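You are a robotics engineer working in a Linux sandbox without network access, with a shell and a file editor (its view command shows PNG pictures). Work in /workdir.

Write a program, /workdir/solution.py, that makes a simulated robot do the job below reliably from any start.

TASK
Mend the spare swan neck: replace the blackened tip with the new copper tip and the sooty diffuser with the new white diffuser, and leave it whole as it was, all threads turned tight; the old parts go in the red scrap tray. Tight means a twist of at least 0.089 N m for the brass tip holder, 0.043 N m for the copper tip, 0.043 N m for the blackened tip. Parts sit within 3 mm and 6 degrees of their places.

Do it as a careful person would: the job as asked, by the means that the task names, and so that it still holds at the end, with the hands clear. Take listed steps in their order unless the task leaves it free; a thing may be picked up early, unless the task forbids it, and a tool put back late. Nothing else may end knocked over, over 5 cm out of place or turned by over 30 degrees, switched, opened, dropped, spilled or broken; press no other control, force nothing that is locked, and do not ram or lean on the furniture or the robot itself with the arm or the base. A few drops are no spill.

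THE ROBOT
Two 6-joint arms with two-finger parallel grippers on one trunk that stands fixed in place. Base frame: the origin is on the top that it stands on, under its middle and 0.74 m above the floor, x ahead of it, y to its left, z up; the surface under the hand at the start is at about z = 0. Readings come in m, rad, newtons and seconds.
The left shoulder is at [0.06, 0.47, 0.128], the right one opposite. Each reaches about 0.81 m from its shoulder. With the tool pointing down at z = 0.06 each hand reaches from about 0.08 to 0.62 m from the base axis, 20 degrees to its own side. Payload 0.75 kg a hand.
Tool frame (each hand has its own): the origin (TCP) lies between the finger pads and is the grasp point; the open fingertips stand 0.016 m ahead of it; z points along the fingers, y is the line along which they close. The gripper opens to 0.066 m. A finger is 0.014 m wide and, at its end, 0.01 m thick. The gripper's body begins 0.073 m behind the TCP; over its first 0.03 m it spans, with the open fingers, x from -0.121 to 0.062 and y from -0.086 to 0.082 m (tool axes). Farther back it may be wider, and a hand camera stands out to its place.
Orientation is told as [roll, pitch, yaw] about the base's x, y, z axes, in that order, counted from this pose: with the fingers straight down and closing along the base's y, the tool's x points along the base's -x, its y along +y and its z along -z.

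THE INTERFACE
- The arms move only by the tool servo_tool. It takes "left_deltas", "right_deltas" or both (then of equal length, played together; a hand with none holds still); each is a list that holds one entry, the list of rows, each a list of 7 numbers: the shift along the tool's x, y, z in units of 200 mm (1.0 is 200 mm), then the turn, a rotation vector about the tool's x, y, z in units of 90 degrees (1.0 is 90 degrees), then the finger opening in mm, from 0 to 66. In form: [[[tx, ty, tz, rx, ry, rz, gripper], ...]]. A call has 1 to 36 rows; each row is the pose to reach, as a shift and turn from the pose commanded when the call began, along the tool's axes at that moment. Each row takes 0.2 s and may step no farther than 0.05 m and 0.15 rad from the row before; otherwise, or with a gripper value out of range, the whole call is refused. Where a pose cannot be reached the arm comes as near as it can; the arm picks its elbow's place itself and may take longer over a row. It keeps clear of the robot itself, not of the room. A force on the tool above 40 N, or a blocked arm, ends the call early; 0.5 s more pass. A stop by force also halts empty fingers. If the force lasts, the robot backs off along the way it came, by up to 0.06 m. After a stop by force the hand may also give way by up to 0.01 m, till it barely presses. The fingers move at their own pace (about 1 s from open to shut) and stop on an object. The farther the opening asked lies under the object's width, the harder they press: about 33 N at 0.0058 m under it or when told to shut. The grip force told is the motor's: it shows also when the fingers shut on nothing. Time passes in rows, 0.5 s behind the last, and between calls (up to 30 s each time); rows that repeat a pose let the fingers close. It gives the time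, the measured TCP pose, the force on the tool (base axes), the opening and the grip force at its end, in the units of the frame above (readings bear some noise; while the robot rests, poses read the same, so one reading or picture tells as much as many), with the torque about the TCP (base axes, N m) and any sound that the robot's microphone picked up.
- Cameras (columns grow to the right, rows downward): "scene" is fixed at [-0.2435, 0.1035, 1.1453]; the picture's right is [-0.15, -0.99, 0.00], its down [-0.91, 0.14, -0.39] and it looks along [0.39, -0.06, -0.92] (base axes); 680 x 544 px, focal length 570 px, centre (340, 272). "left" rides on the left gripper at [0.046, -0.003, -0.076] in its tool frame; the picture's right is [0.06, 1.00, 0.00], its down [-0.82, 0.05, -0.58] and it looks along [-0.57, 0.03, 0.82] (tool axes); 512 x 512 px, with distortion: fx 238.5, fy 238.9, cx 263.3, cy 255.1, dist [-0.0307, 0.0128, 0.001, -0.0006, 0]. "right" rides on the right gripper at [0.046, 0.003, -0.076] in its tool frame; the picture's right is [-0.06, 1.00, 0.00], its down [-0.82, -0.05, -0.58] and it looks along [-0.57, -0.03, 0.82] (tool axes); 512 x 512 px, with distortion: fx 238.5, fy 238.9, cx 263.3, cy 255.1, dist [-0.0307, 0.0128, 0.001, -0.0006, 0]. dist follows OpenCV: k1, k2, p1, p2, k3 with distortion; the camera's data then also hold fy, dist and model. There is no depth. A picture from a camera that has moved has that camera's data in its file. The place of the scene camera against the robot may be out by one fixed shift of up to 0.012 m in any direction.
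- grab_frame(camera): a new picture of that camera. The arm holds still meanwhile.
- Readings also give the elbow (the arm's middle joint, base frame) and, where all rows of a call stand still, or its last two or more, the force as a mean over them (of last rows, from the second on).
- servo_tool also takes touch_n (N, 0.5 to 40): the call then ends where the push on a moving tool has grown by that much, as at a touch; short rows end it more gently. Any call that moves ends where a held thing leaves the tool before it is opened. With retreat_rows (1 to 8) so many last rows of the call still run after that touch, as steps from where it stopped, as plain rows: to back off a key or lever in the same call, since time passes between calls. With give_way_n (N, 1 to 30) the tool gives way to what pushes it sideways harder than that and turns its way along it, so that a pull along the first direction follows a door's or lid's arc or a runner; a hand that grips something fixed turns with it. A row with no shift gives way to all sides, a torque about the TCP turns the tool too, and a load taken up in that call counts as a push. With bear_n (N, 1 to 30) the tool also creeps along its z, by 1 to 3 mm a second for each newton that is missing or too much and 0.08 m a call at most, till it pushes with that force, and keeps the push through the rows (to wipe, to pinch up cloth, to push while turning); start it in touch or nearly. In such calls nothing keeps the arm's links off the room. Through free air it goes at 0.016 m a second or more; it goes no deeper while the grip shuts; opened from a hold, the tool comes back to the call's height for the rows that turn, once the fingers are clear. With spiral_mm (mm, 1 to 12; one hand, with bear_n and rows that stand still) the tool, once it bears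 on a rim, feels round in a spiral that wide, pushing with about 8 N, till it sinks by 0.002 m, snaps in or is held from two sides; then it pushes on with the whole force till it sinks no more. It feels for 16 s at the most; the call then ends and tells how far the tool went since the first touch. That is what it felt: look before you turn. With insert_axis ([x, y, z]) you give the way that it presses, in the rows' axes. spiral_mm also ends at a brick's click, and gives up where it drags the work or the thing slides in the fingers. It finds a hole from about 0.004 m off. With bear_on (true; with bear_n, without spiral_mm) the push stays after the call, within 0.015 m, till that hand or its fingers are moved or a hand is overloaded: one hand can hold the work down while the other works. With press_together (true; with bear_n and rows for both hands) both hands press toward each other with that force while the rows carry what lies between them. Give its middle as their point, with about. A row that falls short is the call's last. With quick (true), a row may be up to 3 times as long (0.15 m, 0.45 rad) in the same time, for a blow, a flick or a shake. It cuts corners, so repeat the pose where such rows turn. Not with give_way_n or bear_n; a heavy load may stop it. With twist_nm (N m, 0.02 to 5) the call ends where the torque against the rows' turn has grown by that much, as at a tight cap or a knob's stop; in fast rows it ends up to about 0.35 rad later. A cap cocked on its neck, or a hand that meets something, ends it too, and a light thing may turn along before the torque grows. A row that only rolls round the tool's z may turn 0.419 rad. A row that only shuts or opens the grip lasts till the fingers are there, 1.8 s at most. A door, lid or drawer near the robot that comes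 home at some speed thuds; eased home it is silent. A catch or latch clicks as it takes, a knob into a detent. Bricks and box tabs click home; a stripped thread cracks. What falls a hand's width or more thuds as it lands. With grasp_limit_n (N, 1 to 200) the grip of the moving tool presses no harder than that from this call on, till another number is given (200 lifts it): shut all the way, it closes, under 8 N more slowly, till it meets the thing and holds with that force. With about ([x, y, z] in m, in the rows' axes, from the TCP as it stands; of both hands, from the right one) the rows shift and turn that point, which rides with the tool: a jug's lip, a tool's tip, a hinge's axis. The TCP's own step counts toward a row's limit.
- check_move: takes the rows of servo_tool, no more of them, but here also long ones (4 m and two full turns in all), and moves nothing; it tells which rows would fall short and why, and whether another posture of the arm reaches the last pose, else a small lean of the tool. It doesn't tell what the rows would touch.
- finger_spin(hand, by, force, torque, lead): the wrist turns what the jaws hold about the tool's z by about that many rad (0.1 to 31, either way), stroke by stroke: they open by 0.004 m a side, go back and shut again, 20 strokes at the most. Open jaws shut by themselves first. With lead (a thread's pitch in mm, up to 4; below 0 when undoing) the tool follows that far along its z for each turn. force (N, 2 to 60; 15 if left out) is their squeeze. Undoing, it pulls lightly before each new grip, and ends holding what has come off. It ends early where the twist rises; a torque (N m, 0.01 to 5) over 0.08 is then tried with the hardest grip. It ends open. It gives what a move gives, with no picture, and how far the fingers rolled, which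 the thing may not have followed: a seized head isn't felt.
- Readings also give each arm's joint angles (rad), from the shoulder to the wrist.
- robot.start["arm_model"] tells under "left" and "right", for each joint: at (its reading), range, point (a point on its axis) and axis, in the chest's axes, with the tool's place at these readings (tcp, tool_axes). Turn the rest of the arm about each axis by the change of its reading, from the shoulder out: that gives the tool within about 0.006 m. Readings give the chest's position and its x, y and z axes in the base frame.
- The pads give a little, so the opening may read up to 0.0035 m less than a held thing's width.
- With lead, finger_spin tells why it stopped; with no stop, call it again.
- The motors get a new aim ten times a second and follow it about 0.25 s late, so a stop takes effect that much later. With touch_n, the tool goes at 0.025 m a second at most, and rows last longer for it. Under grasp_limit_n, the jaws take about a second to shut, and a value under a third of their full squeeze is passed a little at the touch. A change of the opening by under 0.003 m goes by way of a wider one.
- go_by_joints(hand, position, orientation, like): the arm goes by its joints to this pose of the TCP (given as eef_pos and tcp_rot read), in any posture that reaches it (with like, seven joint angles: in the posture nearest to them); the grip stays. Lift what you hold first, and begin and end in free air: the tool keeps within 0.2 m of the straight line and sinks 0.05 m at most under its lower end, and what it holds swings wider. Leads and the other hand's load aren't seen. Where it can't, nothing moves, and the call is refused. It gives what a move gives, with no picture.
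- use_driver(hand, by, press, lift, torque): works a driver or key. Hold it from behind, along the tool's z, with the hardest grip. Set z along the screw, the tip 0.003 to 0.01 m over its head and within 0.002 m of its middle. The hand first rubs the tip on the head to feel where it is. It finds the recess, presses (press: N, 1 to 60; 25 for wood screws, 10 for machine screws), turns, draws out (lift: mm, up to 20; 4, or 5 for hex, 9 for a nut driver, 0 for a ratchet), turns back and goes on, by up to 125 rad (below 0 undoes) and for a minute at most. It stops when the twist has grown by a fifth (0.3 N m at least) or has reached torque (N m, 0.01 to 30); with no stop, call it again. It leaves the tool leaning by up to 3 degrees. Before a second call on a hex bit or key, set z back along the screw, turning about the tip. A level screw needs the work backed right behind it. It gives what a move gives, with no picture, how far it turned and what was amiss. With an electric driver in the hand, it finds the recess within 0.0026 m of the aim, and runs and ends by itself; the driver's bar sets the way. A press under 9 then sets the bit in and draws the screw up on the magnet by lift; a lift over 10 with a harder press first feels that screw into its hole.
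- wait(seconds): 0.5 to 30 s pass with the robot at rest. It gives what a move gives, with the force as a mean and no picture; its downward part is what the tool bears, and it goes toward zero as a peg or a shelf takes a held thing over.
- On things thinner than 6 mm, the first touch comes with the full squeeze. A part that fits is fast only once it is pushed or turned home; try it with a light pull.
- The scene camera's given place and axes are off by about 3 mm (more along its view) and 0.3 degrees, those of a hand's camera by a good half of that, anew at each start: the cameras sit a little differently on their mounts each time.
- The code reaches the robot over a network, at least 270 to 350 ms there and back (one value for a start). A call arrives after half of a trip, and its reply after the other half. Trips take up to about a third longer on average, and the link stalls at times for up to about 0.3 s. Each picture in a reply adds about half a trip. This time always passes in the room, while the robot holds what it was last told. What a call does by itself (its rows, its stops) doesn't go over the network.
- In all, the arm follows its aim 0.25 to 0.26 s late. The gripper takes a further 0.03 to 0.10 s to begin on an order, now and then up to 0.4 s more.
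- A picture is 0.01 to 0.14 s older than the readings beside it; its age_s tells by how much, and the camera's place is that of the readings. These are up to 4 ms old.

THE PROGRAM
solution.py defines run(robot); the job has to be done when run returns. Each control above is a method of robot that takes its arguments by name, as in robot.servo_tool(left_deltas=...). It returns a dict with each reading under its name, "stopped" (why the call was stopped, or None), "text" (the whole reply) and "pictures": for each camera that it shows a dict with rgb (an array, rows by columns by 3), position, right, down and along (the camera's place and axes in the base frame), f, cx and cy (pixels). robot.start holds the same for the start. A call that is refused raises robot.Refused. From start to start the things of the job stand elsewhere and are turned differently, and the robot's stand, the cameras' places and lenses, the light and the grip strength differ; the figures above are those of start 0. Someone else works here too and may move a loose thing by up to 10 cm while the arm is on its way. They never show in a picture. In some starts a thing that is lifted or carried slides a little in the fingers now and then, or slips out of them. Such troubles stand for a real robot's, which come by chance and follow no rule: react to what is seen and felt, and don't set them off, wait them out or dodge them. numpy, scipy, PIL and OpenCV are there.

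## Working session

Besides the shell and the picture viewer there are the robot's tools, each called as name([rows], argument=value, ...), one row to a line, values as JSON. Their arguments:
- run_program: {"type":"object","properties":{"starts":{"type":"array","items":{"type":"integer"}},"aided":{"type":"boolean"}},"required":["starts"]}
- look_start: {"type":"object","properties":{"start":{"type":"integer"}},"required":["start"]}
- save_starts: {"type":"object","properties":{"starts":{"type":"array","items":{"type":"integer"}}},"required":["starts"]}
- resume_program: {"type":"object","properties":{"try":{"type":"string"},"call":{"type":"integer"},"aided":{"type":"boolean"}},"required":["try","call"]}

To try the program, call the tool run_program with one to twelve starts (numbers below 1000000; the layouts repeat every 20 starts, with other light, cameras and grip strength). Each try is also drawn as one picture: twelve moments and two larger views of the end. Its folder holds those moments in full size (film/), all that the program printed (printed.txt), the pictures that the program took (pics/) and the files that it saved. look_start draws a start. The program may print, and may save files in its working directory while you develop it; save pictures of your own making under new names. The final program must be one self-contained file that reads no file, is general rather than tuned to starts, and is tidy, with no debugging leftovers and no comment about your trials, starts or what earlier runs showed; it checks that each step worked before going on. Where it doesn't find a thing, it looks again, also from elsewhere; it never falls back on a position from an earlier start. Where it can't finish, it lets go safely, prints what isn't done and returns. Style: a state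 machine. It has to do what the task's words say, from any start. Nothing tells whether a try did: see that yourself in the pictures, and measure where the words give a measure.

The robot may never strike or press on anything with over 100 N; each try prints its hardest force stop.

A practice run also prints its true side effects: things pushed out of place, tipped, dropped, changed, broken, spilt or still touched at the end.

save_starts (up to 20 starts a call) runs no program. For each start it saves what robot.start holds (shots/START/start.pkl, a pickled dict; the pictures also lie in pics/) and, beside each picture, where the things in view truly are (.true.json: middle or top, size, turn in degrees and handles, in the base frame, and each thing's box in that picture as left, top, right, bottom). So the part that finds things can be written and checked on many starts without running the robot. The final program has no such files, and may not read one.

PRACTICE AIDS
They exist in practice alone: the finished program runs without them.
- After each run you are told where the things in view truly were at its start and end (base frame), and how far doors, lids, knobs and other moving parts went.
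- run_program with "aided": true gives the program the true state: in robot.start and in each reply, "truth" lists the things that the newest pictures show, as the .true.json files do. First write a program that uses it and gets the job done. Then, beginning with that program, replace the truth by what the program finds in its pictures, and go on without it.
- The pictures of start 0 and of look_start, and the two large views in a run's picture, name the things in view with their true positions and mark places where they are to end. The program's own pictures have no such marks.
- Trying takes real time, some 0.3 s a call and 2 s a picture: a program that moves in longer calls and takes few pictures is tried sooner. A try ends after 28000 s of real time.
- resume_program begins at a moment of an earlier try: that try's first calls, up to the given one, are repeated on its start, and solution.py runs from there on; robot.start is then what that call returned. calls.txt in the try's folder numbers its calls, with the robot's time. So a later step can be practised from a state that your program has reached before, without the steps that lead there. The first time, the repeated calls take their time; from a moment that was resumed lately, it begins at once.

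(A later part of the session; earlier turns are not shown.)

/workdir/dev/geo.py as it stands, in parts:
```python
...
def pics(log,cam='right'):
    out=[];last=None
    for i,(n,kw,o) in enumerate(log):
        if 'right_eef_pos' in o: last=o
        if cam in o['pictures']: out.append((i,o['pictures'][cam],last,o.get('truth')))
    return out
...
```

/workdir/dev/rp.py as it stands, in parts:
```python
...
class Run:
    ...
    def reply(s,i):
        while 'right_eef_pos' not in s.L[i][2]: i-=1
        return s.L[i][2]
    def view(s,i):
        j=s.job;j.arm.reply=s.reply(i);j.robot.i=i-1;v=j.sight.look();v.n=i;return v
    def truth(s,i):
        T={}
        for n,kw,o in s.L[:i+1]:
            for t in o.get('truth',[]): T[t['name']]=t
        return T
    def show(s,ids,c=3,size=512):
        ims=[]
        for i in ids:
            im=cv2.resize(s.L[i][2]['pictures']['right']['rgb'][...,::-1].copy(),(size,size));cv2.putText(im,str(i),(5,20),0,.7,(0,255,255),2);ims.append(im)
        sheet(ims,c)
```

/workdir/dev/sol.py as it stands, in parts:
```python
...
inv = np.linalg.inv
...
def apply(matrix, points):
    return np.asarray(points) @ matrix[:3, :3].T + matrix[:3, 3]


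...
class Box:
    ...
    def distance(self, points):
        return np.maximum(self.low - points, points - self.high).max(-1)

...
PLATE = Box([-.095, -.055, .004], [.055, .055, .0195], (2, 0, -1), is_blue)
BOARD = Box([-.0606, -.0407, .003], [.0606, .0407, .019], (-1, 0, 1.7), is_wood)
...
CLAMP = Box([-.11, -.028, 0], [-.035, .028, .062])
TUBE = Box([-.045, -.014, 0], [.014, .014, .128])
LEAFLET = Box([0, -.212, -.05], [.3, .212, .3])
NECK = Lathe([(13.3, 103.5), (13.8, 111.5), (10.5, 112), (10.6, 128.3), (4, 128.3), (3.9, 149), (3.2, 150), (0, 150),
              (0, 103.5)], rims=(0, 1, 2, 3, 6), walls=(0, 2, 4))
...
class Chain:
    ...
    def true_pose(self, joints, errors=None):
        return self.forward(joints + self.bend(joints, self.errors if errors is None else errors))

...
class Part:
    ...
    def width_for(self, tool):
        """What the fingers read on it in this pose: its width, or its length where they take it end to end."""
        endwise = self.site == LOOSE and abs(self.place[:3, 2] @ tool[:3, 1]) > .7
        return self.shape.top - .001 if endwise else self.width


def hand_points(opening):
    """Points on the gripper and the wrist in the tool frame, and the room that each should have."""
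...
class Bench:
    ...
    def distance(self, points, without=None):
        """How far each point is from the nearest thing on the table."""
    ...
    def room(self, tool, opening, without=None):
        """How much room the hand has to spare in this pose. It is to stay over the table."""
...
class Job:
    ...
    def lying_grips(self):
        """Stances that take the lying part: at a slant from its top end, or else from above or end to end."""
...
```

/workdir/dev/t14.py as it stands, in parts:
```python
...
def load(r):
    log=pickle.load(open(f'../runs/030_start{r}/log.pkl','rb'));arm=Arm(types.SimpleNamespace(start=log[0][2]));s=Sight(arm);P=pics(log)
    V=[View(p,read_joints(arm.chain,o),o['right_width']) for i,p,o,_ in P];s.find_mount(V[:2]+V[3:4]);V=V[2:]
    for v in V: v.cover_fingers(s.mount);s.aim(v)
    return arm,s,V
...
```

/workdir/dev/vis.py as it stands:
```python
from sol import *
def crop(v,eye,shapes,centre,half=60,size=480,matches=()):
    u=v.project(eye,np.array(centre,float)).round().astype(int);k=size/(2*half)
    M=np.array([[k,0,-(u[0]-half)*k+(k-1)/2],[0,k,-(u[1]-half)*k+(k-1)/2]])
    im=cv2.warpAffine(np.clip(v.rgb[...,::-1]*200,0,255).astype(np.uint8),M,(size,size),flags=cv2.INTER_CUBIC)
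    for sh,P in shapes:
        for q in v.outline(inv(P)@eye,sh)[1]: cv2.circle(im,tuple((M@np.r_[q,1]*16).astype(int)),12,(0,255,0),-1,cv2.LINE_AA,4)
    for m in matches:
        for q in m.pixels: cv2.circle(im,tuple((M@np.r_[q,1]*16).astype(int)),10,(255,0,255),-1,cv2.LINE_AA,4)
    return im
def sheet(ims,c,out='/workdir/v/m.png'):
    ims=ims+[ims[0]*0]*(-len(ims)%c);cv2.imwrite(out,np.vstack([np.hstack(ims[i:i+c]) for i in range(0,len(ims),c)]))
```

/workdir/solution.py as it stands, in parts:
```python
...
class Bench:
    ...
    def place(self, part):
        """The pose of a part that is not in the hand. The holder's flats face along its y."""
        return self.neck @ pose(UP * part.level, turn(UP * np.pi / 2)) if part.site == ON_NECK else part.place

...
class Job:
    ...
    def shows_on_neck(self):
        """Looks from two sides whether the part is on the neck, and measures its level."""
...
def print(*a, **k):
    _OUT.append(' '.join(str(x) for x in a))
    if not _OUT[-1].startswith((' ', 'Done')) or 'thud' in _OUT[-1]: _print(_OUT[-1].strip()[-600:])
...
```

```bash
cd /workdir; cat src/e_arm.py src/f_sight.py src/g_bench.py; cat dev/build.py dev/log.py dev/rp.py dev/t47.py
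```

```text
class Trouble(Exception):
    """A step has not worked."""


class Slipped(Trouble):
    """The part has left the fingers."""


class Arm:
    """The right arm. Its targets are joint readings; `stance` gives them for a true pose of the tool."""

    def __init__(self, robot):
        self.robot, self.reply, self.chain = robot, robot.start, Chain(robot.start)
        self.opening = 66.
        self.command = None  # the joints last commanded, unknown after a stop
        self.least_width = 0.  # fingers that read less than this have lost their part

    @property
    def joints(self):
        return read_joints(self.chain, self.reply)

    @property
    def tool(self):
        return self.chain.true_pose(self.joints)

    @property
    def width(self):
        return self.reply['right_width']

    def azimuth(self, point):
        return bearing(point - self.chain.shoulder)

    def stance(self, point, roll=0., lean=0., held=(0, 0, 0), bank=0.):
        """Puts `held`, a point of the tool frame, at `point`. The fingers point down, rolled clockwise out
        of the arm's plane, leaning forward (away from the camera) and banked to one side."""
        azimuth = self.azimuth(point)
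        rotation = turn(UP * (azimuth - roll)) @ turn([bank, 0, 0]) @ turn([0, -lean, 0]) @ FINGERS_DOWN
        target = pose(point - rotation @ held, rotation)
        return self.chain.joints_for(target, np.array([azimuth, .2, 1.4, 0, 1.5, roll]))

    def offset(self, joints, shift):
        return self.chain.joints_for(shifted(self.chain.true_pose(joints), shift), joints)

    def line(self, start, end, step):
        """Joints along a straight line of the tool, in steps that one row can take."""
        joints = np.r_[start[:5], 0]
        first, last = self.chain.forward(joints), self.chain.forward(np.r_[end[:5], 0])
        shift, swing, roll = last[:3, 3] - first[:3, 3], turn_between(first, last), end[5] - start[5]
        count = int(np.ceil(max(1, norm(shift) / step, (norm(swing) + abs(roll)) / .11)))
        path = []
        for share in np.arange(1, count + 1) / count:
            joints = self.chain.solve(pose(first[:3, 3] + share * shift, turn(share * swing) @ first[:3, :3]), joints)
            path.append(joints + ROLL * (start[5] + share * roll))
        return path

    def rows(self, path):
        if self.command is None:
            self.relax()
        origin, rows, last = inv(self.chain.forward(self.command)), [], np.zeros(3)
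        for joints in path:
            move = origin @ self.chain.forward(joints)
            short = turn_between(np.eye(3), move)
            last = min(short, short - FULL_TURN * unit(short), key=lambda vector: norm(vector - last))
            rows.append(np.r_[move[:3, 3] / .2, last / (np.pi / 2), self.opening].tolist())
        return [rows]

    def reaches(self, *targets):
        """Whether the arm can go through these targets without meeting the robot or the end of a joint."""
        path, start = [], self.joints
        for target in targets:
            leg, start = self.line(start, target, .03), target
            path += leg[::-1][::len(leg) // 5 + 1][::-1]
        commands = [joints - self.chain.lag(joints)[0] for joints in path]
        return 'every row is in reach' in self.robot.check_move(right_deltas=self.rows(commands))['text']

    def relax(self):
        """Commands the pose that the arm is in, so that it presses on nothing."""
        command = self.joints - self.chain.lag(self.joints)[0]
        tool = self.chain.forward(command)
        self.reply = self.robot.go_by_joints(
            hand='right', position=tool[:3, 3].tolist(), like=np.insert(command, 2, 0).tolist(),
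            orientation=Rotation.from_matrix(tool[:3, :3] @ FINGERS_DOWN).as_euler('xyz').tolist())
        self.command = command

    def play(self, path, **limits):
        """Sends these commands, and tells whether they ran to their end."""
        for first in range(0, len(path), 36):
            part = path[first:first + 36]
            self.reply = self.robot.servo_tool(right_deltas=self.rows(part), **limits)
            stop, short = self.reply['stopped'], 'out of reach' in self.reply['text']
            self.command = None if stop or short else part[-1]
            if self.least_width and (self.width < self.least_width or 'left the tool' in (stop or '')):
                raise Slipped('the part has slipped out of the fingers')
            if short or stop and not limits:
                raise Trouble(f'the arm was held up ({stop or "out of reach"})')
            if stop:
                return False
        return True

    def fingers(self, opening):
        """Opens the fingers to so many metres; 0 grips with the whole force."""
        self.opening, self.least_width = opening * 1000, 0.
        self.reply = self.robot.servo_tool(right_deltas=[[[0.] * 6 + [self.opening]] * 2])
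        if self.reply['stopped']:
            self.command = None

    def glide(self, target, step=.028, **limits):
        """Goes straight to a target, leading each joint by its sag and its friction."""
        previous, sense, path = self.joints, np.zeros(6), []
        for joints in self.line(previous, target, step):
            sense, previous = np.clip(sense + np.clip((joints - previous) / .002, -1, 1), -1, 1), joints
            sag, friction = self.chain.lag(joints)
            path.append(joints - sag + sense * friction)
        return self.play(path if limits else path + [path[-1]] * 2 + [target - sag], **limits)

    def settle(self, target, step=.01, strict=True):
        """Repeats a glide till the tool rests within a fraction of a millimetre of the target. Unless
        `strict`, some millimetres will do where it comes no nearer."""
        for attempt in range(12 if strict else 5):
            self.glide(target, step)
            miss = self.tool[:3, 3] - self.chain.true_pose(target)[:3, 3]
            if norm(miss * [1, 1, .6]) < .0006 + .00005 * attempt:
                return
        if strict or norm(miss) > .005:
            raise Trouble('the hand does not come to its place')

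    def backed(self, joints, height):
        """The stance that lies so much higher, back along the fingers if they lean."""
        along = self.chain.true_pose(joints)[:3, 2]
        return self.offset(joints, height * (UP if along[2] < -.99 else along / min(along[2], -.5)))

    def rise(self, height, step=.01):
        self.glide(self.backed(self.joints, height), step)

    def roll(self, angle, rise=0., rate=.14, **limits):
        """Turns the tool clockwise about its own axis, which stays where it was commanded."""
        if self.command is None:
            self.relax()
        change = self.offset(self.command, UP * rise) - self.command + ROLL * angle
        count = int(np.ceil(max(1, abs(angle) / rate)))
        return self.play([self.command + change * (row + 1) / count for row in range(count)], **limits)


# ------------------------------------------------------------------------------------------- sight


class Sight:
    """The right hand's camera, and the calibration that its pictures give."""

    def __init__(self, arm):
        self.arm = arm
        self.mount = inv(read_pose(arm.reply)) @ camera_pose(arm.reply['pictures']['right'])

    def aim(self, view):
        view.tool = self.arm.chain.true_pose(view.joints)
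        view.camera = view.tool @ self.mount
        view.cover_fingers(self.mount)

    def look(self):
        view = View(self.arm.robot.grab_frame(camera='right')['pictures']['right'], self.arm.joints, self.arm.width)
        self.aim(view)
        return view

    def find_mount(self, views):
        """Finds the camera's place on the tool from where the fingers show."""
        shifts = grid(*[span(.006, .00075)] * 3)
        scores = sum(view.support(self.mount, view.fingers, shifts, 2) for view in views)
        given, x = self.mount, np.r_[-shifts[scores.argmax()] @ self.mount[:3, :3], 0, 0, 0]
        for reach in (4, 3, 2):
            matches = [view.match(given @ nudge(x), view.fingers, reach) for view in views]
            x = robust_fit(lambda y: np.concatenate([match.errors(given @ nudge(y)) for match in matches]),
                           x, [.007] * 3 + [.005] * 3)
        self.mount = given @ nudge(x)

    def calibrate(self, views, neck, board):
        """Fits the arm's errors, the camera's mount and the poses of neck and board to these views."""
        chain, mount, shapes = self.arm.chain, self.mount, (PLATE, BOARD, Stack((NECK, 0), (SHROUD, .112)))
        places, pairs = [], []
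        for index, (box, rough) in enumerate(((PLATE, neck), (BOARD, board))):
            spots = [(view, spot_box(view, box, rough[:3, 3] * [1, 1, 0], .09, tilt=.1)) for view in views]
            spots = [(view, place) for view, place in spots if place is not None]
            if len(spots) < 4:
                raise Trouble('the neck or the board shows in too few pictures')
            way = max((place[:3, 0] for _, place in spots), key=lambda x: sum(x @ place[:3, 0] for _, place in spots))
            spots = [(view, place if place[:3, 0] @ way > 0 else half_turned(box, place)) for view, place in spots]
            pairs += [(index, view.match(view.eye(place), box, 2)) for view, place in spots]
            places.append(on_table(*np.median([place[:2, 3] for _, place in spots], 0), bearing(way)))
        fingers = [view.match(mount, view.fingers, 2) for view in views]

        def unpack(x):
            plate, spares = (place @ nudge(np.insert(y, 3, [0, 0])) for place, y in zip(places, x[14:].reshape(2, 4)))
            cameras = {view: chain.true_pose(view.joints, x[:8]) @ mount @ nudge(x[8:14]) for view in views}
            return (plate, spares, plate), cameras

        def residuals(x):
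            poses, cameras = unpack(x)
            return np.concatenate([match.errors(inv(poses[index]) @ cameras[match.view]) for index, match in pairs]
                                  + [match.errors(mount @ nudge(x[8:14])) for match in fingers])

        spread = [.02] + [.15] * 5 + [.003] * 2 + [.006] * 3 + [.009] * 3 + [.15, .15, .01, .6] * 2
        x = usual = np.r_[np.zeros(6), BENDING, np.zeros(14)]
        for scale in (20, 2):
            x = robust_fit(residuals, x, spread, usual, rounds=3, scale=scale)
        for reach in (4, 3, 2):
            poses, cameras = unpack(x)
            pairs = [(index, view.match(inv(poses[index]) @ cameras[view], shape, reach))
                     for view in views for index, shape in enumerate(shapes)]
            x = robust_fit(residuals, x, spread, usual, rounds=2, scale=reach / 5)
        poses, cameras = unpack(x)
        for index in range(len(shapes)):
            shares = [match.share(inv(poses[index]) @ cameras[match.view]) for shape, match in pairs if shape == index]
            if np.greater(shares, .4).sum() < 5:
                raise Trouble('the pictures of neck and board do not agree')
        chain.errors, self.mount = x[:8], mount @ nudge(x[8:14])
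        for view in views:
            self.aim(view)
        return poses[:2]


# ------------------------------------------------------------------------------------------- bench

ON_NECK, LOOSE, HELD, LOST, SCRAPPED = 'on the neck', 'loose', 'in the hand', 'lost', 'in the tray'
WALL, TABLE_EDGE = .6, -.77  # the most x and the least y that the hand goes to


class Part:
    """`seat` is the height of its foot on the neck and `entry` the height at which the foot first meets
    its mate. `grip` is the height of the TCP over the foot, `width` what the fingers read on it, and
    `twist` the torque that it is turned to."""

    def __init__(self, name, shape, colour, site, seat, entry, grip, width, pitch=0., twist=0.):
        self.name, self.shape, self.colour, self.site = name, shape, colour, site
        self.seat, self.entry, self.grip, self.width = seat, entry, grip, width
        self.pitch, self.twist = pitch, twist
        self.level = seat  # the height of its foot while it is on the neck
        self.place = None  # the pose of its foot: in the base frame, or in the tool frame while it is held

    def width_for(self, tool):
        """What the fingers read on it in this pose: its width, or its length where they take it end to end."""
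        endwise = self.site == LOOSE and abs(self.place[:3, 2] @ tool[:3, 1]) > .7
        return self.shape.top - .001 if endwise else self.width


def hand_points(opening):
    """Points on the gripper and the wrist in the tool frame, and the room that each should have."""
    back, across, out, side = grid(np.arange(0, .09, .005), [-1, 0, 1], [0, 1], [-1, 1]).T
    fingers = np.c_[across * (.007 + .22 * back), side * (opening / 2 + out * (.01 + .45 * back)), .016 - back]
    rail = grid(np.linspace(-.04, .035, 6), np.linspace(-.086, .086, 13), [-.073, -.092, -.11])
    cameras = grid(np.linspace(-.121, .062, 14), span(.033, .0165), [-.073, -.092, -.11, -.14])
    body = np.r_[rail, cameras, grid(span(.06, .03), span(.06, .03), [-.17, -.2, -.23, -.26])]
    return np.r_[fingers, body], np.r_[.0015 + .08 * back, np.full(len(body), .008)]


class Bench:
    """What is known of the things on the table."""

    def __init__(self):
        tip = dict(seat=.164, entry=.168, grip=.025, width=.0085, pitch=.001, twist=.1)
        diffuser = dict(seat=.128, entry=.15, grip=.0205, width=.0182)
        self.old_diffuser = Part('sooty diffuser', DIFFUSER, is_dark, ON_NECK, **diffuser)
        self.new_diffuser = Part('white diffuser', DIFFUSER, is_white, LOOSE, **diffuser)
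        self.holder = Part('tip holder', HOLDER, is_brass, ON_NECK, .144, .149, .023, .0136, .00125, .165)
        self.old_tip = Part('blackened tip', TIP, is_dark, ON_NECK, **tip)
        self.new_tip = Part('copper tip', TIP, is_copper, LOOSE, **tip)
        self.shroud = Part('shroud', SHROUD, is_warm, ON_NECK, .112, .144, .053, .0266)
        self.parts = self.old_diffuser, self.new_diffuser, self.holder, self.old_tip, self.new_tip, self.shroud
        self.neck = self.board = self.tray = self.leaflet = None
        self.scrap_area = 0.  # how much of the tray's floor the old parts cover

    def place(self, part):
        """The pose of a part that is not in the hand. The holder's flats face along its y."""
        return self.neck @ pose(UP * part.level, turn(UP * np.pi / 2)) if part.site == ON_NECK else part.place

    def seat_is_taken(self, part):
        return any(other is not part and other.shape is part.shape and other.site == ON_NECK for other in self.parts)

    def stack(self):
        parts = [part for part in self.parts if part.site == ON_NECK]
        if self.shroud in parts:
            parts = [self.shroud]
        return Stack((NECK, 0), *[(part.shape, part.level) for part in parts])

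    def summit(self):
        return self.neck[2, 3] + self.stack().top

    def ground(self, points):
        """The points under these on which a part can rest: on the table, the board, the plate or in the tray."""
        level = np.full(points.shape[:-1], self.board[2, 3])
        for box, place, height in ((BOARD, self.board, .02), (PLATE, self.neck, .02), (TRAY, self.tray, .004)):
            local = apply(inv(place), points) * [1, 1, 0] + UP * box.middle[2] / 2
            level[box.distance(local) < 0] += height
        return points * [1, 1, 0] + level[..., None] * UP

    def tiles(self):
        """Patches of all the points that a part may rest on, in front of the leaflet and beside it."""
        middles = grid(np.arange(-.025, .6, .05), np.arange(-.725, .3, .05), [0])
        middles = middles[LEAFLET.distance(apply(inv(self.leaflet), middles)) > -.005]
        return self.ground(middles[:, None] + grid(span(.025, .0025), span(.025, .0025), [0]))

    def distance(self, points, without=None):
        """How far each point is from the nearest thing on the table."""
        boxes = [(PLATE, self.neck), (CLAMP, self.neck), (TUBE, self.neck), (NECK.bounds, self.neck),
                 (BOARD, self.board), (TRAY, self.tray), (LEAFLET, self.leaflet)]
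        for part in self.parts:
            if part is not without and part.site in (ON_NECK, LOOSE):
                boxes.append((part.shape.bounds, self.place(part)))
        return np.min([box.distance(apply(inv(place), points)) for box, place in boxes if place is not None], 0)

    def room(self, tool, opening, without=None):
        """How much room the hand has to spare in this pose. It is to stay over the table."""
        points, needed = hand_points(opening)
        points = apply(tool, points)
        x, y, z = points.T
        gaps = self.distance(points, without), z - self.board[2, 3] + .002, WALL - x, y - TABLE_EDGE
        return (np.min(gaps, 0) - needed).min()


import glob,sys
src=''.join(open(f).read() for f in sorted(glob.glob('/workdir/src/*.py'))).rstrip()+'\n'
open('/workdir/dev/sol.py','w').write(src)
if len(sys.argv)>1:
    open('/workdir/solution.py','w').write(src+''.join(open(f).read() for f in sys.argv[1:] if f!='final'))


# ---- dev wrapper
import pickle as _pk, traceback as _tb, time as _time
np.set_printoptions(precision=1, suppress=True, linewidth=200)
_LOG, _IMS, _J = [], [], []
_OUT, _print = [], print
def print(*a, **k):
    _OUT.append(' '.join(str(x) for x in a))
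    if not _OUT[-1].startswith((' ', 'Done')) or 'thud' in _OUT[-1]: _print(_OUT[-1].strip()[-600:])
class _Rec:
    def __init__(s, r): s.r = r; s.start = r.start; s.Refused = r.Refused; _LOG.append(('start', {}, r.start))
    def __getattr__(s, n):
        def f(**kw):
            o = getattr(s.r, n)(**kw); _LOG.append((n, kw, o))
            for l in o['text'].split('\n'):
                if 'heard' in l or 'sound' in l: print('      [%d] %s' % (len(_LOG) - 1, l[:120]))
            return o
        return f
def _crop(v, sh, P, text, size=320):
    eye = v.eye(P); px = v.outline(eye, sh)[1]
    c = (px.min(0) + px.max(0)) / 2; half = max(14, (px.max(0) - px.min(0)).max() * .65); k = size / (2 * half)
    M = np.array([[k, 0, -(c[0] - half) * k], [0, k, -(c[1] - half) * k]])
    im = cv2.warpAffine(np.clip(v.rgb[..., ::-1] * 200, 0, 255).astype(np.uint8), M, (size, size), flags=cv2.INTER_CUBIC)
    for q, s in zip(px, sample(v.clear, px)): cv2.circle(im, tuple((M @ np.r_[q, 1] * 16).astype(int)), 10, (0, 255, 0) if s > .9 else (0, 0, 255), -1, cv2.LINE_AA, 4)
    cv2.putText(im, text, (3, 16), 0, .5, (0, 255, 255), 1); _IMS.append(im)
_locate, _FITS = locate, []
def locate(views, shape, place, reach, tilt=0.):
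    import sys
    P, share = _locate(views, shape, place, reach, tilt); who = sys._getframe(1).f_code.co_name.replace('<genexpr>', 'refine')
    if who != 'refine' and 'scan' not in [f.name for f in _tb.extract_stack()] and not (who == 'look' and reach[2] != .004 and share < _FITS[-1][5] + .1):
        d = (inv(place) @ P)
        print('    %s [%d] at %s moved %s tilt %s share %.2f' % (who, len(_LOG) - 1, P[:3, 3] * 1000, d[:3, 3] * 1000, np.degrees(P[:2, 2]), share))
        _FITS.append((who, [v.n for v in views], [v.camera for v in views], [n for n in ('TIP', 'HOLDER', 'DIFFUSER', 'SHROUD') if globals()[n] is shape] or [([n for n in ('NECK', 'TIP', 'HOLDER', 'DIFFUSER', 'SHROUD') if globals()[n] is s][0], h) for s, h in shape.layers], P, share, _J[0].sight.mount))
        try: _crop(views[-1], shape, P, '%d %s %.2f' % (len(_LOG) - 1, who, share))
        except Exception as e: print('crop', e)
    return P, share
_refine = refine
def refine(views, shape, place, reach):
    P, share = _refine(views, shape, place, reach)
    if len(views) > 1:
        print('    refine [%d] at %s moved %s axis %s share %.2f' % (len(_LOG) - 1, P[:3, 3] * 1000, (P - place)[:3, 3] * 1000, P[:3, 2] * 100, share))
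        try: _crop(views[-1], shape, P, '%d refine %.2f' % (len(_LOG) - 1, share))
        except Exception as e: print('crop', e)
    return P, share
def _wrap(cls, name, after):
    f = getattr(cls, name)
    def g(s, *a, **k):
        n = len(_LOG); r = f(s, *a, **k); after(s, r, n); return r
    g.__name__ = name; setattr(cls, name, g)
def _truth(part=None):
    T = {}
    for n, kw, o in _LOG:
        for t in o.get('truth', []): T[t['name']] = t
    return ' '.join('%s%s/%d/%d' % (k[:5], np.round(np.array(t['centre']) * 1000).astype(int), t['yaw'], t['tilt']) for k, t in T.items() if 'centre' in t and 'tilt' in t and k[:4] not in ('neck', 'spar') and (part is None or part.name in k))
_SNAP = {}
def _state(s, r, n):
    a = s.arm; _SNAP[len(_LOG) - 1] = _pk.dumps(([(p.site, p.place, p.level) for p in s.bench.parts], s.bench.leaflet, s.bench.scrap_area, s.bench.neck, s.bench.board, s.bench.tray, a.chain.errors, s.sight.mount, len(s.plan), a.opening, a.command, a.least_width, getattr(r, '__name__', None)))
    print('  [%d] t=%.0f -> %s  tool %s w %.4f %s' % (len(_LOG) - 1, s.arm.reply['clock'], getattr(r, '__name__', r), s.arm.tool[:3, 3] * 1000, s.arm.width, _truth(s.part if getattr(r, '__name__', '') != 'next_step' else None) if getattr(r, '__name__', '') in ('next_step', 'lift', 'grip_loose', 'find') else ''))
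for _n in 'survey find grip_mounted grip_loose secure unscrew lift park scrap mount screw check recover stand_up'.split():
    if hasattr(Job, _n): _wrap(Job, _n, _state)
_wrap(Job, 'tighten', lambda s, r, n: print('    tighten', r, ' '.join('%.0f' % (o['right_wrist_torque'][2] * 100) for _, _, o in _LOG[n:])))
_wrap(Job, 'lower', lambda s, r, n: print('    lower left %.1f calls %d' % (r * 1000, len(_LOG) - n), [bool(o['stopped']) for _, _, o in _LOG[n:]]))
_wrap(Job, 'set_down', lambda s, r, n: print('    set_down', [round(o['right_eef_pos'][2] * 1000, 1) for _, _, o in _LOG[n:]], _LOG[-1][2]['right_ft_force']))
_wrap(Job, 'comes_away', lambda s, r, n: print('    pull', r, [round(o['right_eef_pos'][2] * 1000, 1) for _, _, o in _LOG[n - 1:] if 'right_eef_pos' in o]))
_wrap(Job, 'look_at_tray', lambda s, r, n: print('    tray area %.0f' % (r * 1e6), s.bench.tray[:3, 3] * 1000))
_wrap(Job, 'candidates', lambda s, r, n: print('    candidates [%d]' % (n - 1), [(np.round(p[:3, 3] * 1000).tolist(), np.round(p[:3, 2], 1).tolist()) for p in r[:3]]))
_wrap(Job, 'choose_grip', lambda s, r, n: print('    grip', len(_LOG) - n, np.round(r[0], 2).tolist(), 'z', np.round(s.arm.chain.true_pose(r[0])[:3, 2], 2).tolist(), 'room %.1f' % (1000 * s.bench.room(s.arm.chain.true_pose(r[0]), r[2], s.part))))
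_wrap(Arm, 'settle', lambda s, r, n: len(_LOG) - n > 5 and print('    settle', len(_LOG) - n))
_wrap(Sight, 'look', lambda s, r, n: setattr(r, 'n', len(_LOG) - 1))
_wrap(Sight, 'calibrate', lambda s, r, n: print('    errors', np.degrees(s.arm.chain.errors), r[0][:3, 3] * 1000, r[1][:3, 3] * 1000))
def _resume(rec):
    if 'RESUME' not in globals(): return None
    d, k = '/workdir/runs/%s/' % RESUME[0], RESUME[1]; snap = _pk.load(open(d + 'snap.pkl', 'rb')); now = rec.start
    _LOG[:] = _pk.load(open(d + 'log.pkl', 'rb'))[:k + 1]; rec.start = _LOG[0][2]; _SNAP.update({j: v for j, v in snap.items() if j <= k})
    if 'right_eef_pos' in now: _LOG[k] = _LOG[k][:2] + (now,)
    return _pk.loads(snap[k])
def run(robot):
    rec = _Rec(robot); old = _resume(rec)
    job = Job(rec); _J.append(job)
    if old:
        parts, b.leaflet, b.scrap_area, b.neck, b.board, b.tray, a.chain.errors, job.sight.mount, left, a.opening, a.command, a.least_width, name = (b := job.bench) and (a := job.arm) and old
        for part, (site, place, level) in zip(b.parts, parts): part.site, part.place, part.level = site, place, level
        job.plan.insert(0, (b.new_tip, job.park, 'move tip')); job.plan = job.plan[len(job.plan) - left:]; job.surveyed = True; job.part, job.goal, _ = job.plan[0]
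        a.reply = [o for _, _, o in _LOG if 'right_eef_pos' in o][-1]; job.survey = getattr(job, name, None)
    try: globals().get('main', Job.run)(job)
    except Exception: print(_tb.format_exc())
    print('cpu %.0f calls %d pics %d' % (_time.process_time(), len(_LOG), sum(n == 'grab_frame' for n, _, _ in _LOG)))
    open('detail.txt', 'w').write('\n'.join(_OUT) + '\n')
    _pk.dump(_SNAP, open('snap.pkl', 'wb')); _pk.dump((job.arm.chain.errors, job.sight.mount, job.bench.neck, job.bench.board, job.bench.tray, job.bench.leaflet), open('cal.pkl', 'wb'))
    _pk.dump(_LOG, open('log.pkl', 'wb')); _pk.dump(_FITS, open('fits.pkl', 'wb'))
    for k in range(0, len(_IMS), 24):
        ims = _IMS[k:k + 24]; ims += [ims[0] * 0] * (-len(ims) % 6)
        cv2.imwrite('fits%d.png' % (k // 24), np.vstack([np.hstack(ims[i:i + 6]) for i in range(0, len(ims), 6)]))
from vis import *
import pickle,os,time,sys
np.set_printoptions(precision=2,suppress=True,linewidth=220)
LAY=pickle.load(open('/workdir/dev/layouts.pkl','rb'))
class Rep:
    Refused=KeyError
    def __init__(s,L): s.L=L;s.i=0;s.start=L[0][2]
    def __getattr__(s,n):
        def f(**kw):
            s.i+=1;assert s.L[s.i][0]==n,(s.i,n,s.L[s.i][0]);return s.L[s.i][2]
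        return f
class Run:
    def __init__(s,name):
        d=f'/workdir/runs/{name}/';s.L=pickle.load(open(d+'log.pkl','rb'));s.job=j=Job(Rep(s.L));s.F=pickle.load(open(d+'fits.pkl','rb'))
        if not os.path.exists(d+'cal.pkl'):
            j.survey();pickle.dump((j.arm.chain.errors,j.sight.mount,j.bench.neck,j.bench.board,j.bench.tray),open(d+'cal.pkl','wb'))
        j.arm.chain.errors,j.sight.mount,j.bench.neck,j.bench.board,j.bench.tray,*rest=pickle.load(open(d+'cal.pkl','rb'));j.bench.leaflet=rest[0] if rest else pose([.35,-.07,0],turn([0,.56,0]))
        s.pics=[i for i,(n,_,_) in enumerate(s.L) if n=='grab_frame']
    def reply(s,i):
        while 'right_eef_pos' not in s.L[i][2]: i-=1
        return s.L[i][2]
    def view(s,i):
        j=s.job;j.arm.reply=s.reply(i);j.robot.i=i-1;v=j.sight.look();v.n=i;return v
    def truth(s,i):
        T={}
        for n,kw,o in s.L[:i+1]:
            for t in o.get('truth',[]): T[t['name']]=t
        return T
    def show(s,ids,c=3,size=512):
        ims=[]
        for i in ids:
            im=cv2.resize(s.L[i][2]['pictures']['right']['rgb'][...,::-1].copy(),(size,size));cv2.putText(im,str(i),(5,20),0,.7,(0,255,255),2);ims.append(im)
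        sheet(ims,c)
from rp import *
for run in ('042_start2','042_start11','042_start14'):
  R=Run(run);j=R.job;b=j.bench;a=j.arm;j.surveyed=True;a.reply=R.reply(40);a.reaches=lambda *a:True
  b.new_diffuser.place=b.board@pose([0,0,.02]);b.new_tip.place=pose([.1,-.37,-.002])
  for part in (b.shroud,b.new_tip):
    others=[p for p in (b.shroud,b.holder,b.new_tip,b.new_diffuser) if p is not part]
    for p,s in zip(others[1:]+others[:1] if run[-1]=='2' else others,PARKING): p.site,p.place=LOOSE,pose(s)
    j.part=part;j.goal=j.mount
    for rot in (turn([0,np.pi/2,0]),turn([0,-np.pi/2,0]),turn([np.pi/2,0,0]),turn([-np.pi/2,0,0]))[:2+2*(part is not b.shroud)]:
        part.site=HELD;rot=rot@FINGERS_DOWN;part.place=pose([0,0,.017-part.shape.radius]-rot[:,2]*part.shape.top/2,rot)
        tipped=-np.sign(j.upright_lean())*np.pi/2;roll=wrapped(SLANT_ROLL + bearing(part.place[:3, 2] * [1, -1, 0]));spot=b.ground(PARKING)[-1]+UP*part.shape.radius
        q=j.carrying(spot,roll,tipped);T=a.chain.true_pose(q);P=T@part.place;r0=b.room(T,part.width+.02,part)
        part.site,part.place=LOOSE,P;j.grips=[]
        g,h,o=j.choose_grip();G=a.chain.true_pose(g);H=apply(a.chain.true_pose(a.backed(g,.06)),hand_points(.04)[0])
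        print(run,part.name,'lay',q[5:],'%.0f'%(r0*1e3),P[:3,2],'grip',g,'hover',h,G[:3,2],'%.1f'%(1e3*b.room(G,o,part)),'maxx %.3f'%H[:,0].max())
for run in ('042_start2','042_start14'):
  R=Run(run);j=R.job;b=j.bench;a=j.arm;j.surveyed=True;a.reaches=lambda *a:True;a.reply=R.reply(58)
  snap=pickle.load(open(f'/workdir/runs/{run}/snap.pkl','rb'));st=pickle.loads(snap[55 if run[-1]=='2' else 58])
  for part,(site,place,level) in zip(b.parts,st[0]): part.site,part.place,part.level=site,place,level
  g,h,o=j.choose_grip();G=a.chain.true_pose(g);print(run,g,G[:3,2],inv(b.shroud.place)@G[:,3],b.room(G,o,b.shroud)*1e3)
for run,n in (('042_start6',(44,46)),('042_start7',None),('042_start2',(44,46))):
  R=Run(run);j=R.job
  ns=[f[1] for f in R.F if f[0]=='shows_on_neck'][0];vs=[R.view(n) for n in ns];it=iter(vs);j.find_neck=lambda *a:next(it);t=time.process_time()
  print(run,j.shows_on_neck(),j.part.level*1e3,j.part.place is not None and j.part.place[:3,2],R.truth(ns[1])['nickel gas shroud']['centre'],R.truth(ns[1])['nickel gas shroud']['tilt'],time.process_time()-t)
```

```bash
cd /workdir; cp solution.py dev/solution_042.txt; python3 dev/build.py final; cd dev; cat > t55.py <<'E'
from rp import *
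for run,n in (('042_start6',(44,46)),('042_start7',None),('042_start2',(44,46)),('042_start11',0),('042_start13',0),('042_start14',0),('042_start16',0),('042_start18',0),('039_start19',0)):
  R=Run(run);j=R.job;b=j.bench
  snap=pickle.load(open(f'/workdir/runs/{run}/snap.pkl','rb'))
  seen=set()
  for f in R.F:
    if f[0]!='shows_on_neck' or tuple(f[1]) in seen: continue
    ns=f[1];seen.add(tuple(ns))
    if f[3]!=['SHROUD']: continue
    k=min([k for k in snap if k>=ns[0]] or [max(snap)]);st=pickle.loads(snap[k]);b.neck=st[3]
    vs=[R.view(n) for n in ns]
    it=iter(vs);j.find_neck=lambda *a:next(it);t=time.process_time();j.part=b.shroud;j.part.place=None;j.part.level=0
    r=j.shows_on_neck();T=R.truth(ns[1])['nickel gas shroud']
    print(run,ns,r,'%.1f'%(j.part.level*1e3),j.part.place is not None and j.part.place[:3,2],np.array(T['centre'])*1e3,T['tilt'],'old share %.2f'%f[5],'%.1fs'%(time.process_time()-t))
E
python3 t55.py
```

```text
042_start6 [44, 46] True 123.2 [0.03 0.02 1.  ] [201. -54. 166.] 2 old share 0.62 1.3s
042_start6 [57, 59] True 122.8 [0.03 0.02 1.  ] [201. -54. 166.] 2 old share 0.67 1.4s
042_start6 [70, 72] True 122.8 [0.03 0.02 1.  ] [201. -54. 166.] 2 old share 0.65 1.3s
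042_start6 [83, 85] True 123.4 [0.03 0.02 1.  ] [201. -54. 166.] 2 old share 0.45 1.1s
042_start6 [96, 98] True 123.5 [0.03 0.02 1.  ] [201. -54. 166.] 2 old share 0.62 1.1s
042_start2 [44, 46] False 0.0 False [ 216. -181.   14.] 90 old share 0.33 1.2s
042_start11 [48, 50] False 0.0 False [ 317. -185.   14.] 90 old share 0.31 1.2s
042_start13 [47, 49] False 0.0 False [ 228. -215.   14.] 90 old share 0.38 1.5s
042_start14 [45, 47] False 0.0 False [ 251. -141.   14.] 90 old share 0.37 1.2s
042_start16 [48, 50] False 0.0 False [ 224. -192.   14.] 90 old share 0.34 1.2s
042_start16 [151, 153] False 0.0 False [ 277. -210.   14.] 90 old share 0.23 1.2s
```

```bash
cd /workdir/dev; cat > t56.py <<'E'
from rp import *
run='042_start14'
R=Run(run);j=R.job;b=j.bench;a=j.arm;j.surveyed=True;a.reaches=lambda *a:True;a.reply=R.reply(58)
snap=pickle.load(open(f'/workdir/runs/{run}/snap.pkl','rb'));st=pickle.loads(snap[58])
for part,(site,place,level) in zip(b.parts,st[0]): part.site,part.place,part.level=site,place,level
print(b.shroud.place,b.neck,b.leaflet,b.board,sep='\n')
part=j.part
out=[]
for cost,grip in j.lying_grips():
    tool=a.chain.true_pose(grip);op=part.width_for(tool)+.016
    pts,need=hand_points(op);P=apply(tool,pts)
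    d={}
    for n,(box,pl) in dict(plate=(PLATE,b.neck),clamp=(CLAMP,b.neck),tube=(TUBE,b.neck),neck=(NECK.bounds,b.neck),board=(BOARD,b.board),leaf=(LEAFLET,b.leaflet)).items(): d[n]=(box.distance(apply(inv(pl),P))-need).min()*1e3
    out.append((b.room(tool,op,part)*1e3,cost,grip,{k:round(v) for k,v in d.items()}))
for o in sorted(out,key=lambda o:-o[0])[:10]: print(o)
R.show([R.pics[-2],R.pics[-1],45],3)
E
python3 t56.py
```

```text
[[ 0.   -0.64  0.77  0.22]
 [ 0.    0.77  0.64 -0.17]
 [-1.   -0.    0.    0.01]
 [ 0.    0.    0.    1.  ]]
[[ 0.4   0.92 -0.    0.17]
 [-0.92  0.4   0.   -0.11]
 [ 0.    0.    1.   -0.  ]
 [ 0.    0.    0.    1.  ]]
[[ 0.85  0.07  0.53  0.3 ]
 [-0.06  1.   -0.04 -0.08]
 [-0.53  0.    0.85  0.  ]
 [ 0.    0.    0.    1.  ]]
[[-0.36 -0.93  0.    0.11]
 [ 0.93 -0.36  0.   -0.29]
 [ 0.    0.    1.   -0.  ]
 [ 0.    0.    0.    1.  ]]
(np.float64(-5.128975188650456), np.float64(15.2), array([ 1.12, -0.03,  2.6 ,  0.57, -0.19, -0.03]), {'plate': -5, 'clamp': 50, 'tube': 0, 'neck': 0, 'board': 18, 'leaf': 37})
(np.float64(-5.4975348897002165), np.float64(13.45), array([ 1.  ,  0.01,  2.38,  0.42,  0.36, -3.12]), {'plate': -5, 'clamp': 47, 'tube': -5, 'neck': -4, 'board': 23, 'leaf': 26})
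(np.float64(-5.589150843602498), np.float64(11.85), array([ 1.08,  0.52,  1.57, -0.05,  1.37, -2.69]), {'plate': -2, 'clamp': 9, 'tube': -2, 'neck': -5, 'board': 82, 'leaf': 0})
(np.float64(-5.664150586716913), np.float64(13.45), array([1.  , 0.01, 2.38, 0.42, 0.36, 0.02]), {'plate': -5, 'clamp': 46, 'tube': -6, 'neck': -5, 'board': 40, 'leaf': 23})
(np.float64(-5.907299613238013), np.float64(11.79), array([ 1.13,  0.39,  1.76, -0.19,  1.05, -2.59]), {'plate': 4, 'clamp': 4, 'tube': -2, 'neck': -6, 'board': 61, 'leaf': 2})
(np.float64(-6.3236896610096505), np.float64(11.95), array([ 0.94,  0.14,  2.16,  0.4 ,  0.76, -0.  ]), {'plate': -4, 'clamp': 45, 'tube': -5, 'neck': -5, 'board': 61, 'leaf': -6})
(np.float64(-6.4204349857682566), np.float64(11.85), array([ 0.98,  0.05,  2.32,  0.42,  0.37, -3.13]), {'plate': -6, 'clamp': 45, 'tube': -6, 'neck': -6, 'board': 23, 'leaf': 16})
(np.float64(-7.063974559046046), np.float64(13.1), array([ 1.05,  0.  ,  2.49,  0.42, -0.01, -3.08]), {'plate': -7, 'clamp': 46, 'tube': -6, 'neck': -6, 'board': -7, 'leaf': 27})
(np.float64(-7.178887726380261), np.float64(13.6), array([ 1.09,  0.01,  2.55,  0.48, -0.17,  0.03]), {'plate': -7, 'clamp': 47, 'tube': -5, 'neck': -4, 'board': 24, 'leaf': 27})
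(np.float64(-7.202569167466611), np.float64(12.0), array([ 1.06,  0.04,  2.49,  0.39, -0.15,  0.1 ]), {'plate': -5, 'clamp': 42, 'tube': -7, 'neck': -7, 'board': 35, 'leaf': 17})
```

View /workdir/v/m.png

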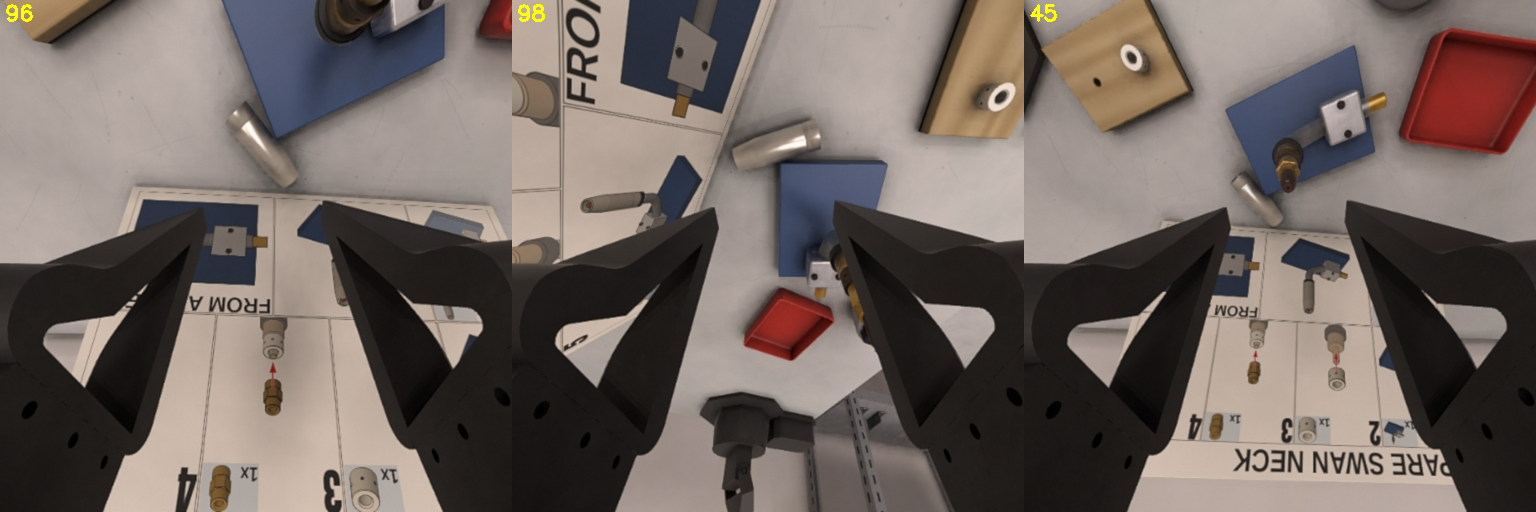

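```bash
cd /workdir/dev; cat t51.py t52.py; cat x4.py x3.py; cat t50.py
```

```text
from rp import *
# share of lying poses for which a grip with room exists
rng=np.random.default_rng(0);res={}
for run in ('040_start3','040_start10','040_start12','040_start16','040_start17','040_start19','041_start2','041_start4','041_start9'):
  R=Run(run);j=R.job;b=j.bench;a=j.arm;j.surveyed=True;a.reply=R.reply(24);a.reaches=lambda *a:True
  b.new_diffuser.site=b.new_tip.site=LOST;b.shroud.site=LOST
  for part in (b.shroud,b.new_tip):
    j.part=part;j.goal=j.mount;n=0
    while n<12:
        c=np.r_[b.neck[:2,3]+rng.uniform([-.1,-.2],[.12,.1]),0];P=shifted(part.shape.lying(rng.uniform(0,6.28)),b.ground(c[None])[0])
        H=apply(P,np.r_[part.shape.hull,part.shape.hoop(1,part.shape.top/2)]);part.site=LOST
        if b.distance(H+UP*.002).min()<0 or np.ptp(b.ground(H)[:,2])>0 or b.distance(H+UP*.002).min()>.04: continue
        n+=1;part.site,part.place=LOOSE,P;j.grips=[];t=time.process_time()
        try:
            g,h,*o=j.choose_grip(*([part.width+.016] if len(sys.argv)>1 else []));room=b.room(a.chain.true_pose(g),o[0] if o else part.width+.016,part)
        except Trouble: room=-1
        res.setdefault(part.name,[]).append((room,b.distance(H+UP*.002).min(),P[2,3]>part.shape.radius+.01,time.process_time()-t));part.site=LOST
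for k,v in res.items():
    v=np.array(v)
    for on in (0,1):
        w=v[v[:,2]==on];print(k,'raised' if on else 'table',len(w),'none %.2f'%(w[:,0]<-.5).mean(),'tight %.2f'%(w[:,0]<-.002).mean(),'time %.1f'%w[:,3].max())
from rp import *
rng=np.random.default_rng(0);ims=[]
for run in ('040_start3','040_start12','040_start17'):
  R=Run(run);j=R.job;b=j.bench;a=j.arm;j.surveyed=True;a.reply=R.reply(24);a.reaches=lambda *a:True
  b.new_diffuser.site=b.new_tip.site=LOST;b.shroud.site=LOST
  for part in (b.shroud,b.new_tip):
    j.part=part;j.goal=j.mount;n=0;part.site=LOST
    def px(p): return (int(240-(p[1]-b.neck[1,3]+.04)*1150),int(240-(p[0]-b.neck[0,3])*1150))
    g=grid(np.arange(480),np.arange(480));W=np.c_[b.neck[0,3]+(240-g[:,0])/1150,b.neck[1,3]-.04+(240-g[:,1])/1150,0*g[:,0]]
    im=sum((b.distance(W+UP*z)<0).reshape(480,480)*50 for z in (.01,.04,.1)).astype(np.uint8);im=cv2.cvtColor(255-im,cv2.COLOR_GRAY2BGR)
    while n<45:
        c=np.r_[b.neck[:2,3]+rng.uniform([-.1,-.2],[.12,.14]),0];P=shifted(part.shape.lying(rng.uniform(0,6.28)),b.ground(c[None])[0])
        H=apply(P,np.r_[part.shape.hull,part.shape.hoop(1,part.shape.top/2)]);part.site=LOST
        if b.distance(H+UP*.002).min()<0 or np.ptp(b.ground(H)[:,2])>0 or b.distance(H+UP*.002).min()>.04: continue
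        n+=1;part.site,part.place=LOOSE,P;j.grips=[]
        try: g,h,o=j.choose_grip();room=b.room(a.chain.true_pose(g),o,part)
        except Trouble: room=-1
        cv2.line(im,px(P[:3,3]),px(apply(P,UP*part.shape.top)),(0,0,255) if room<-.5 else (0,180,255) if room<-.002 else (0,160,0),2)
    ims.append(im);part.site=LOST
sheet(ims[::2]+ims[1::2],3)

# drop harness: cycles with one drop each, near the neck and the board
_rows0, _DROPS = Arm.rows, {}
def _rows(s, path):
    import sys
    rows = _rows0(s, path); job = _J[0]; part = job.part; key = len(job.plan)
    if sys._getframe(1).f_code.co_name == 'play' and part.site == HELD and len(path) > 8 and key not in _DROPS:
        rng = np.random.default_rng(int(s.reply['clock'] * 1000))
        feet = np.array([(s.chain.true_pose(q) @ part.place)[:3, 3] for q in path[2:-3]]); d = norm((feet - job.bench.neck[:3, 3])[:, :2], axis=1)
        hits = np.flatnonzero((d < .2) & (feet[:, 2] > .19)) if np.ptp(d) > .1 else []
        if len(hits):
            k = rng.choice(hits); _DROPS[key] = 1
            for r in rows[0][max(k - 1, 0):k + 3]: r[6] = part.width * 1000 + 12
            print('DROP [%d] %s at %s' % (len(_LOG), part.name, feet[k] * 1000))
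    return rows
Arm.rows = _rows
_deliver0 = Job.deliver
def deliver(job):
    part, b = job.part, job.bench
    if part is not b.shroud and len(job.plan) not in _DROPS:
        _DROPS[len(job.plan)] = 1; rng = np.random.default_rng(int(job.arm.reply['clock'] * 1000))
        p = b.board[:3, 3] * [1, 1, 0] + rng.uniform([0, -.1, .13], [.1, .08, .2]); p[0] = max(p[0], .17); p[2] += .08 * (norm((p - b.neck[:3, 3])[:2]) < .15)
        job.travel(job.arm.stance(p, 0.)); job.arm.fingers(.04); job.arm.fingers(0)
        print('DROP [%d] %s at %s' % (len(_LOG), part.name, p * 1000)); raise Slipped('dropped')
    return _deliver0(job)
Job.deliver = deliver
def main(job):
    b = job.bench; survey = job.survey
    def after():
        survey()
        if int(b.neck[0, 3] * 1e5) % 3: job.plan = [(b.shroud, job.park, 'off'), (b.shroud, job.mount, 'on')] * 3
        else: job.plan = [(b.new_tip, job.park, 'tip'), (b.new_diffuser, job.park, 'dif'), (b.new_tip, job.park, 'tip')] * 2
        return job.take_up
    job.survey = after; job.run()

# drop harness: opens the fingers for a moment in mid-carry
_HAZ = globals().get('HAZARD', .007)
_rows0, _DROPS = Arm.rows, {}
def _rows(s, path):
    import sys
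    rows = _rows0(s, path); job = _J[0]; part = job.part; key = (len(job.plan), part.name)
    if sys._getframe(1).f_code.co_name == 'play' and part.site == HELD and len(path) > 7 and _DROPS.get(key, 0) < 1 + (part is job.bench.shroud):
        rng = np.random.default_rng(int(s.reply['clock'] * 1000)); hits = np.flatnonzero(rng.random(len(path) - 5) < _HAZ)
        if len(hits):
            _DROPS[key] = _DROPS.get(key, 0) + 1
            for r in rows[0][hits[0]:hits[0] + 4]: r[6] = part.width * 1000 + 12
            print('DROP [%d] %s at %s' % (len(_LOG), part.name, (s.chain.true_pose(path[hits[0] + 2]) @ part.place)[:3, 3] * 1000))
    return rows
Arm.rows = _rows
import pickle,glob,numpy as np
tot=0
for d in sorted(glob.glob('/workdir/runs/0[34]*')):
    try: L=pickle.load(open(d+'/log.pkl','rb'))
    except Exception: continue
    if d.split('/')[-1][:3]=='041': continue
    w=None;o=[];held={}
    for i,(n,kw,r) in enumerate(L):
        if 'right_width' not in r: continue
        g=kw['right_deltas'][0][-1][6] if 'right_deltas' in kw else None
        if g==0 and w and w[1]==0 and w[0]>.006 and r['right_width']<.003:
            o.append('%d:w%.0f %s->%s'%(i,w[0]*1e3,np.round(np.array(w[2])*100).astype(int).tolist(),np.round(np.array(r['right_eef_pos'])*100).astype(int).tolist()))
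        w=(r['right_width'],g,r['right_eef_pos'])
    print(d.split('/')[-1],len(L),'; '.join(o))
```

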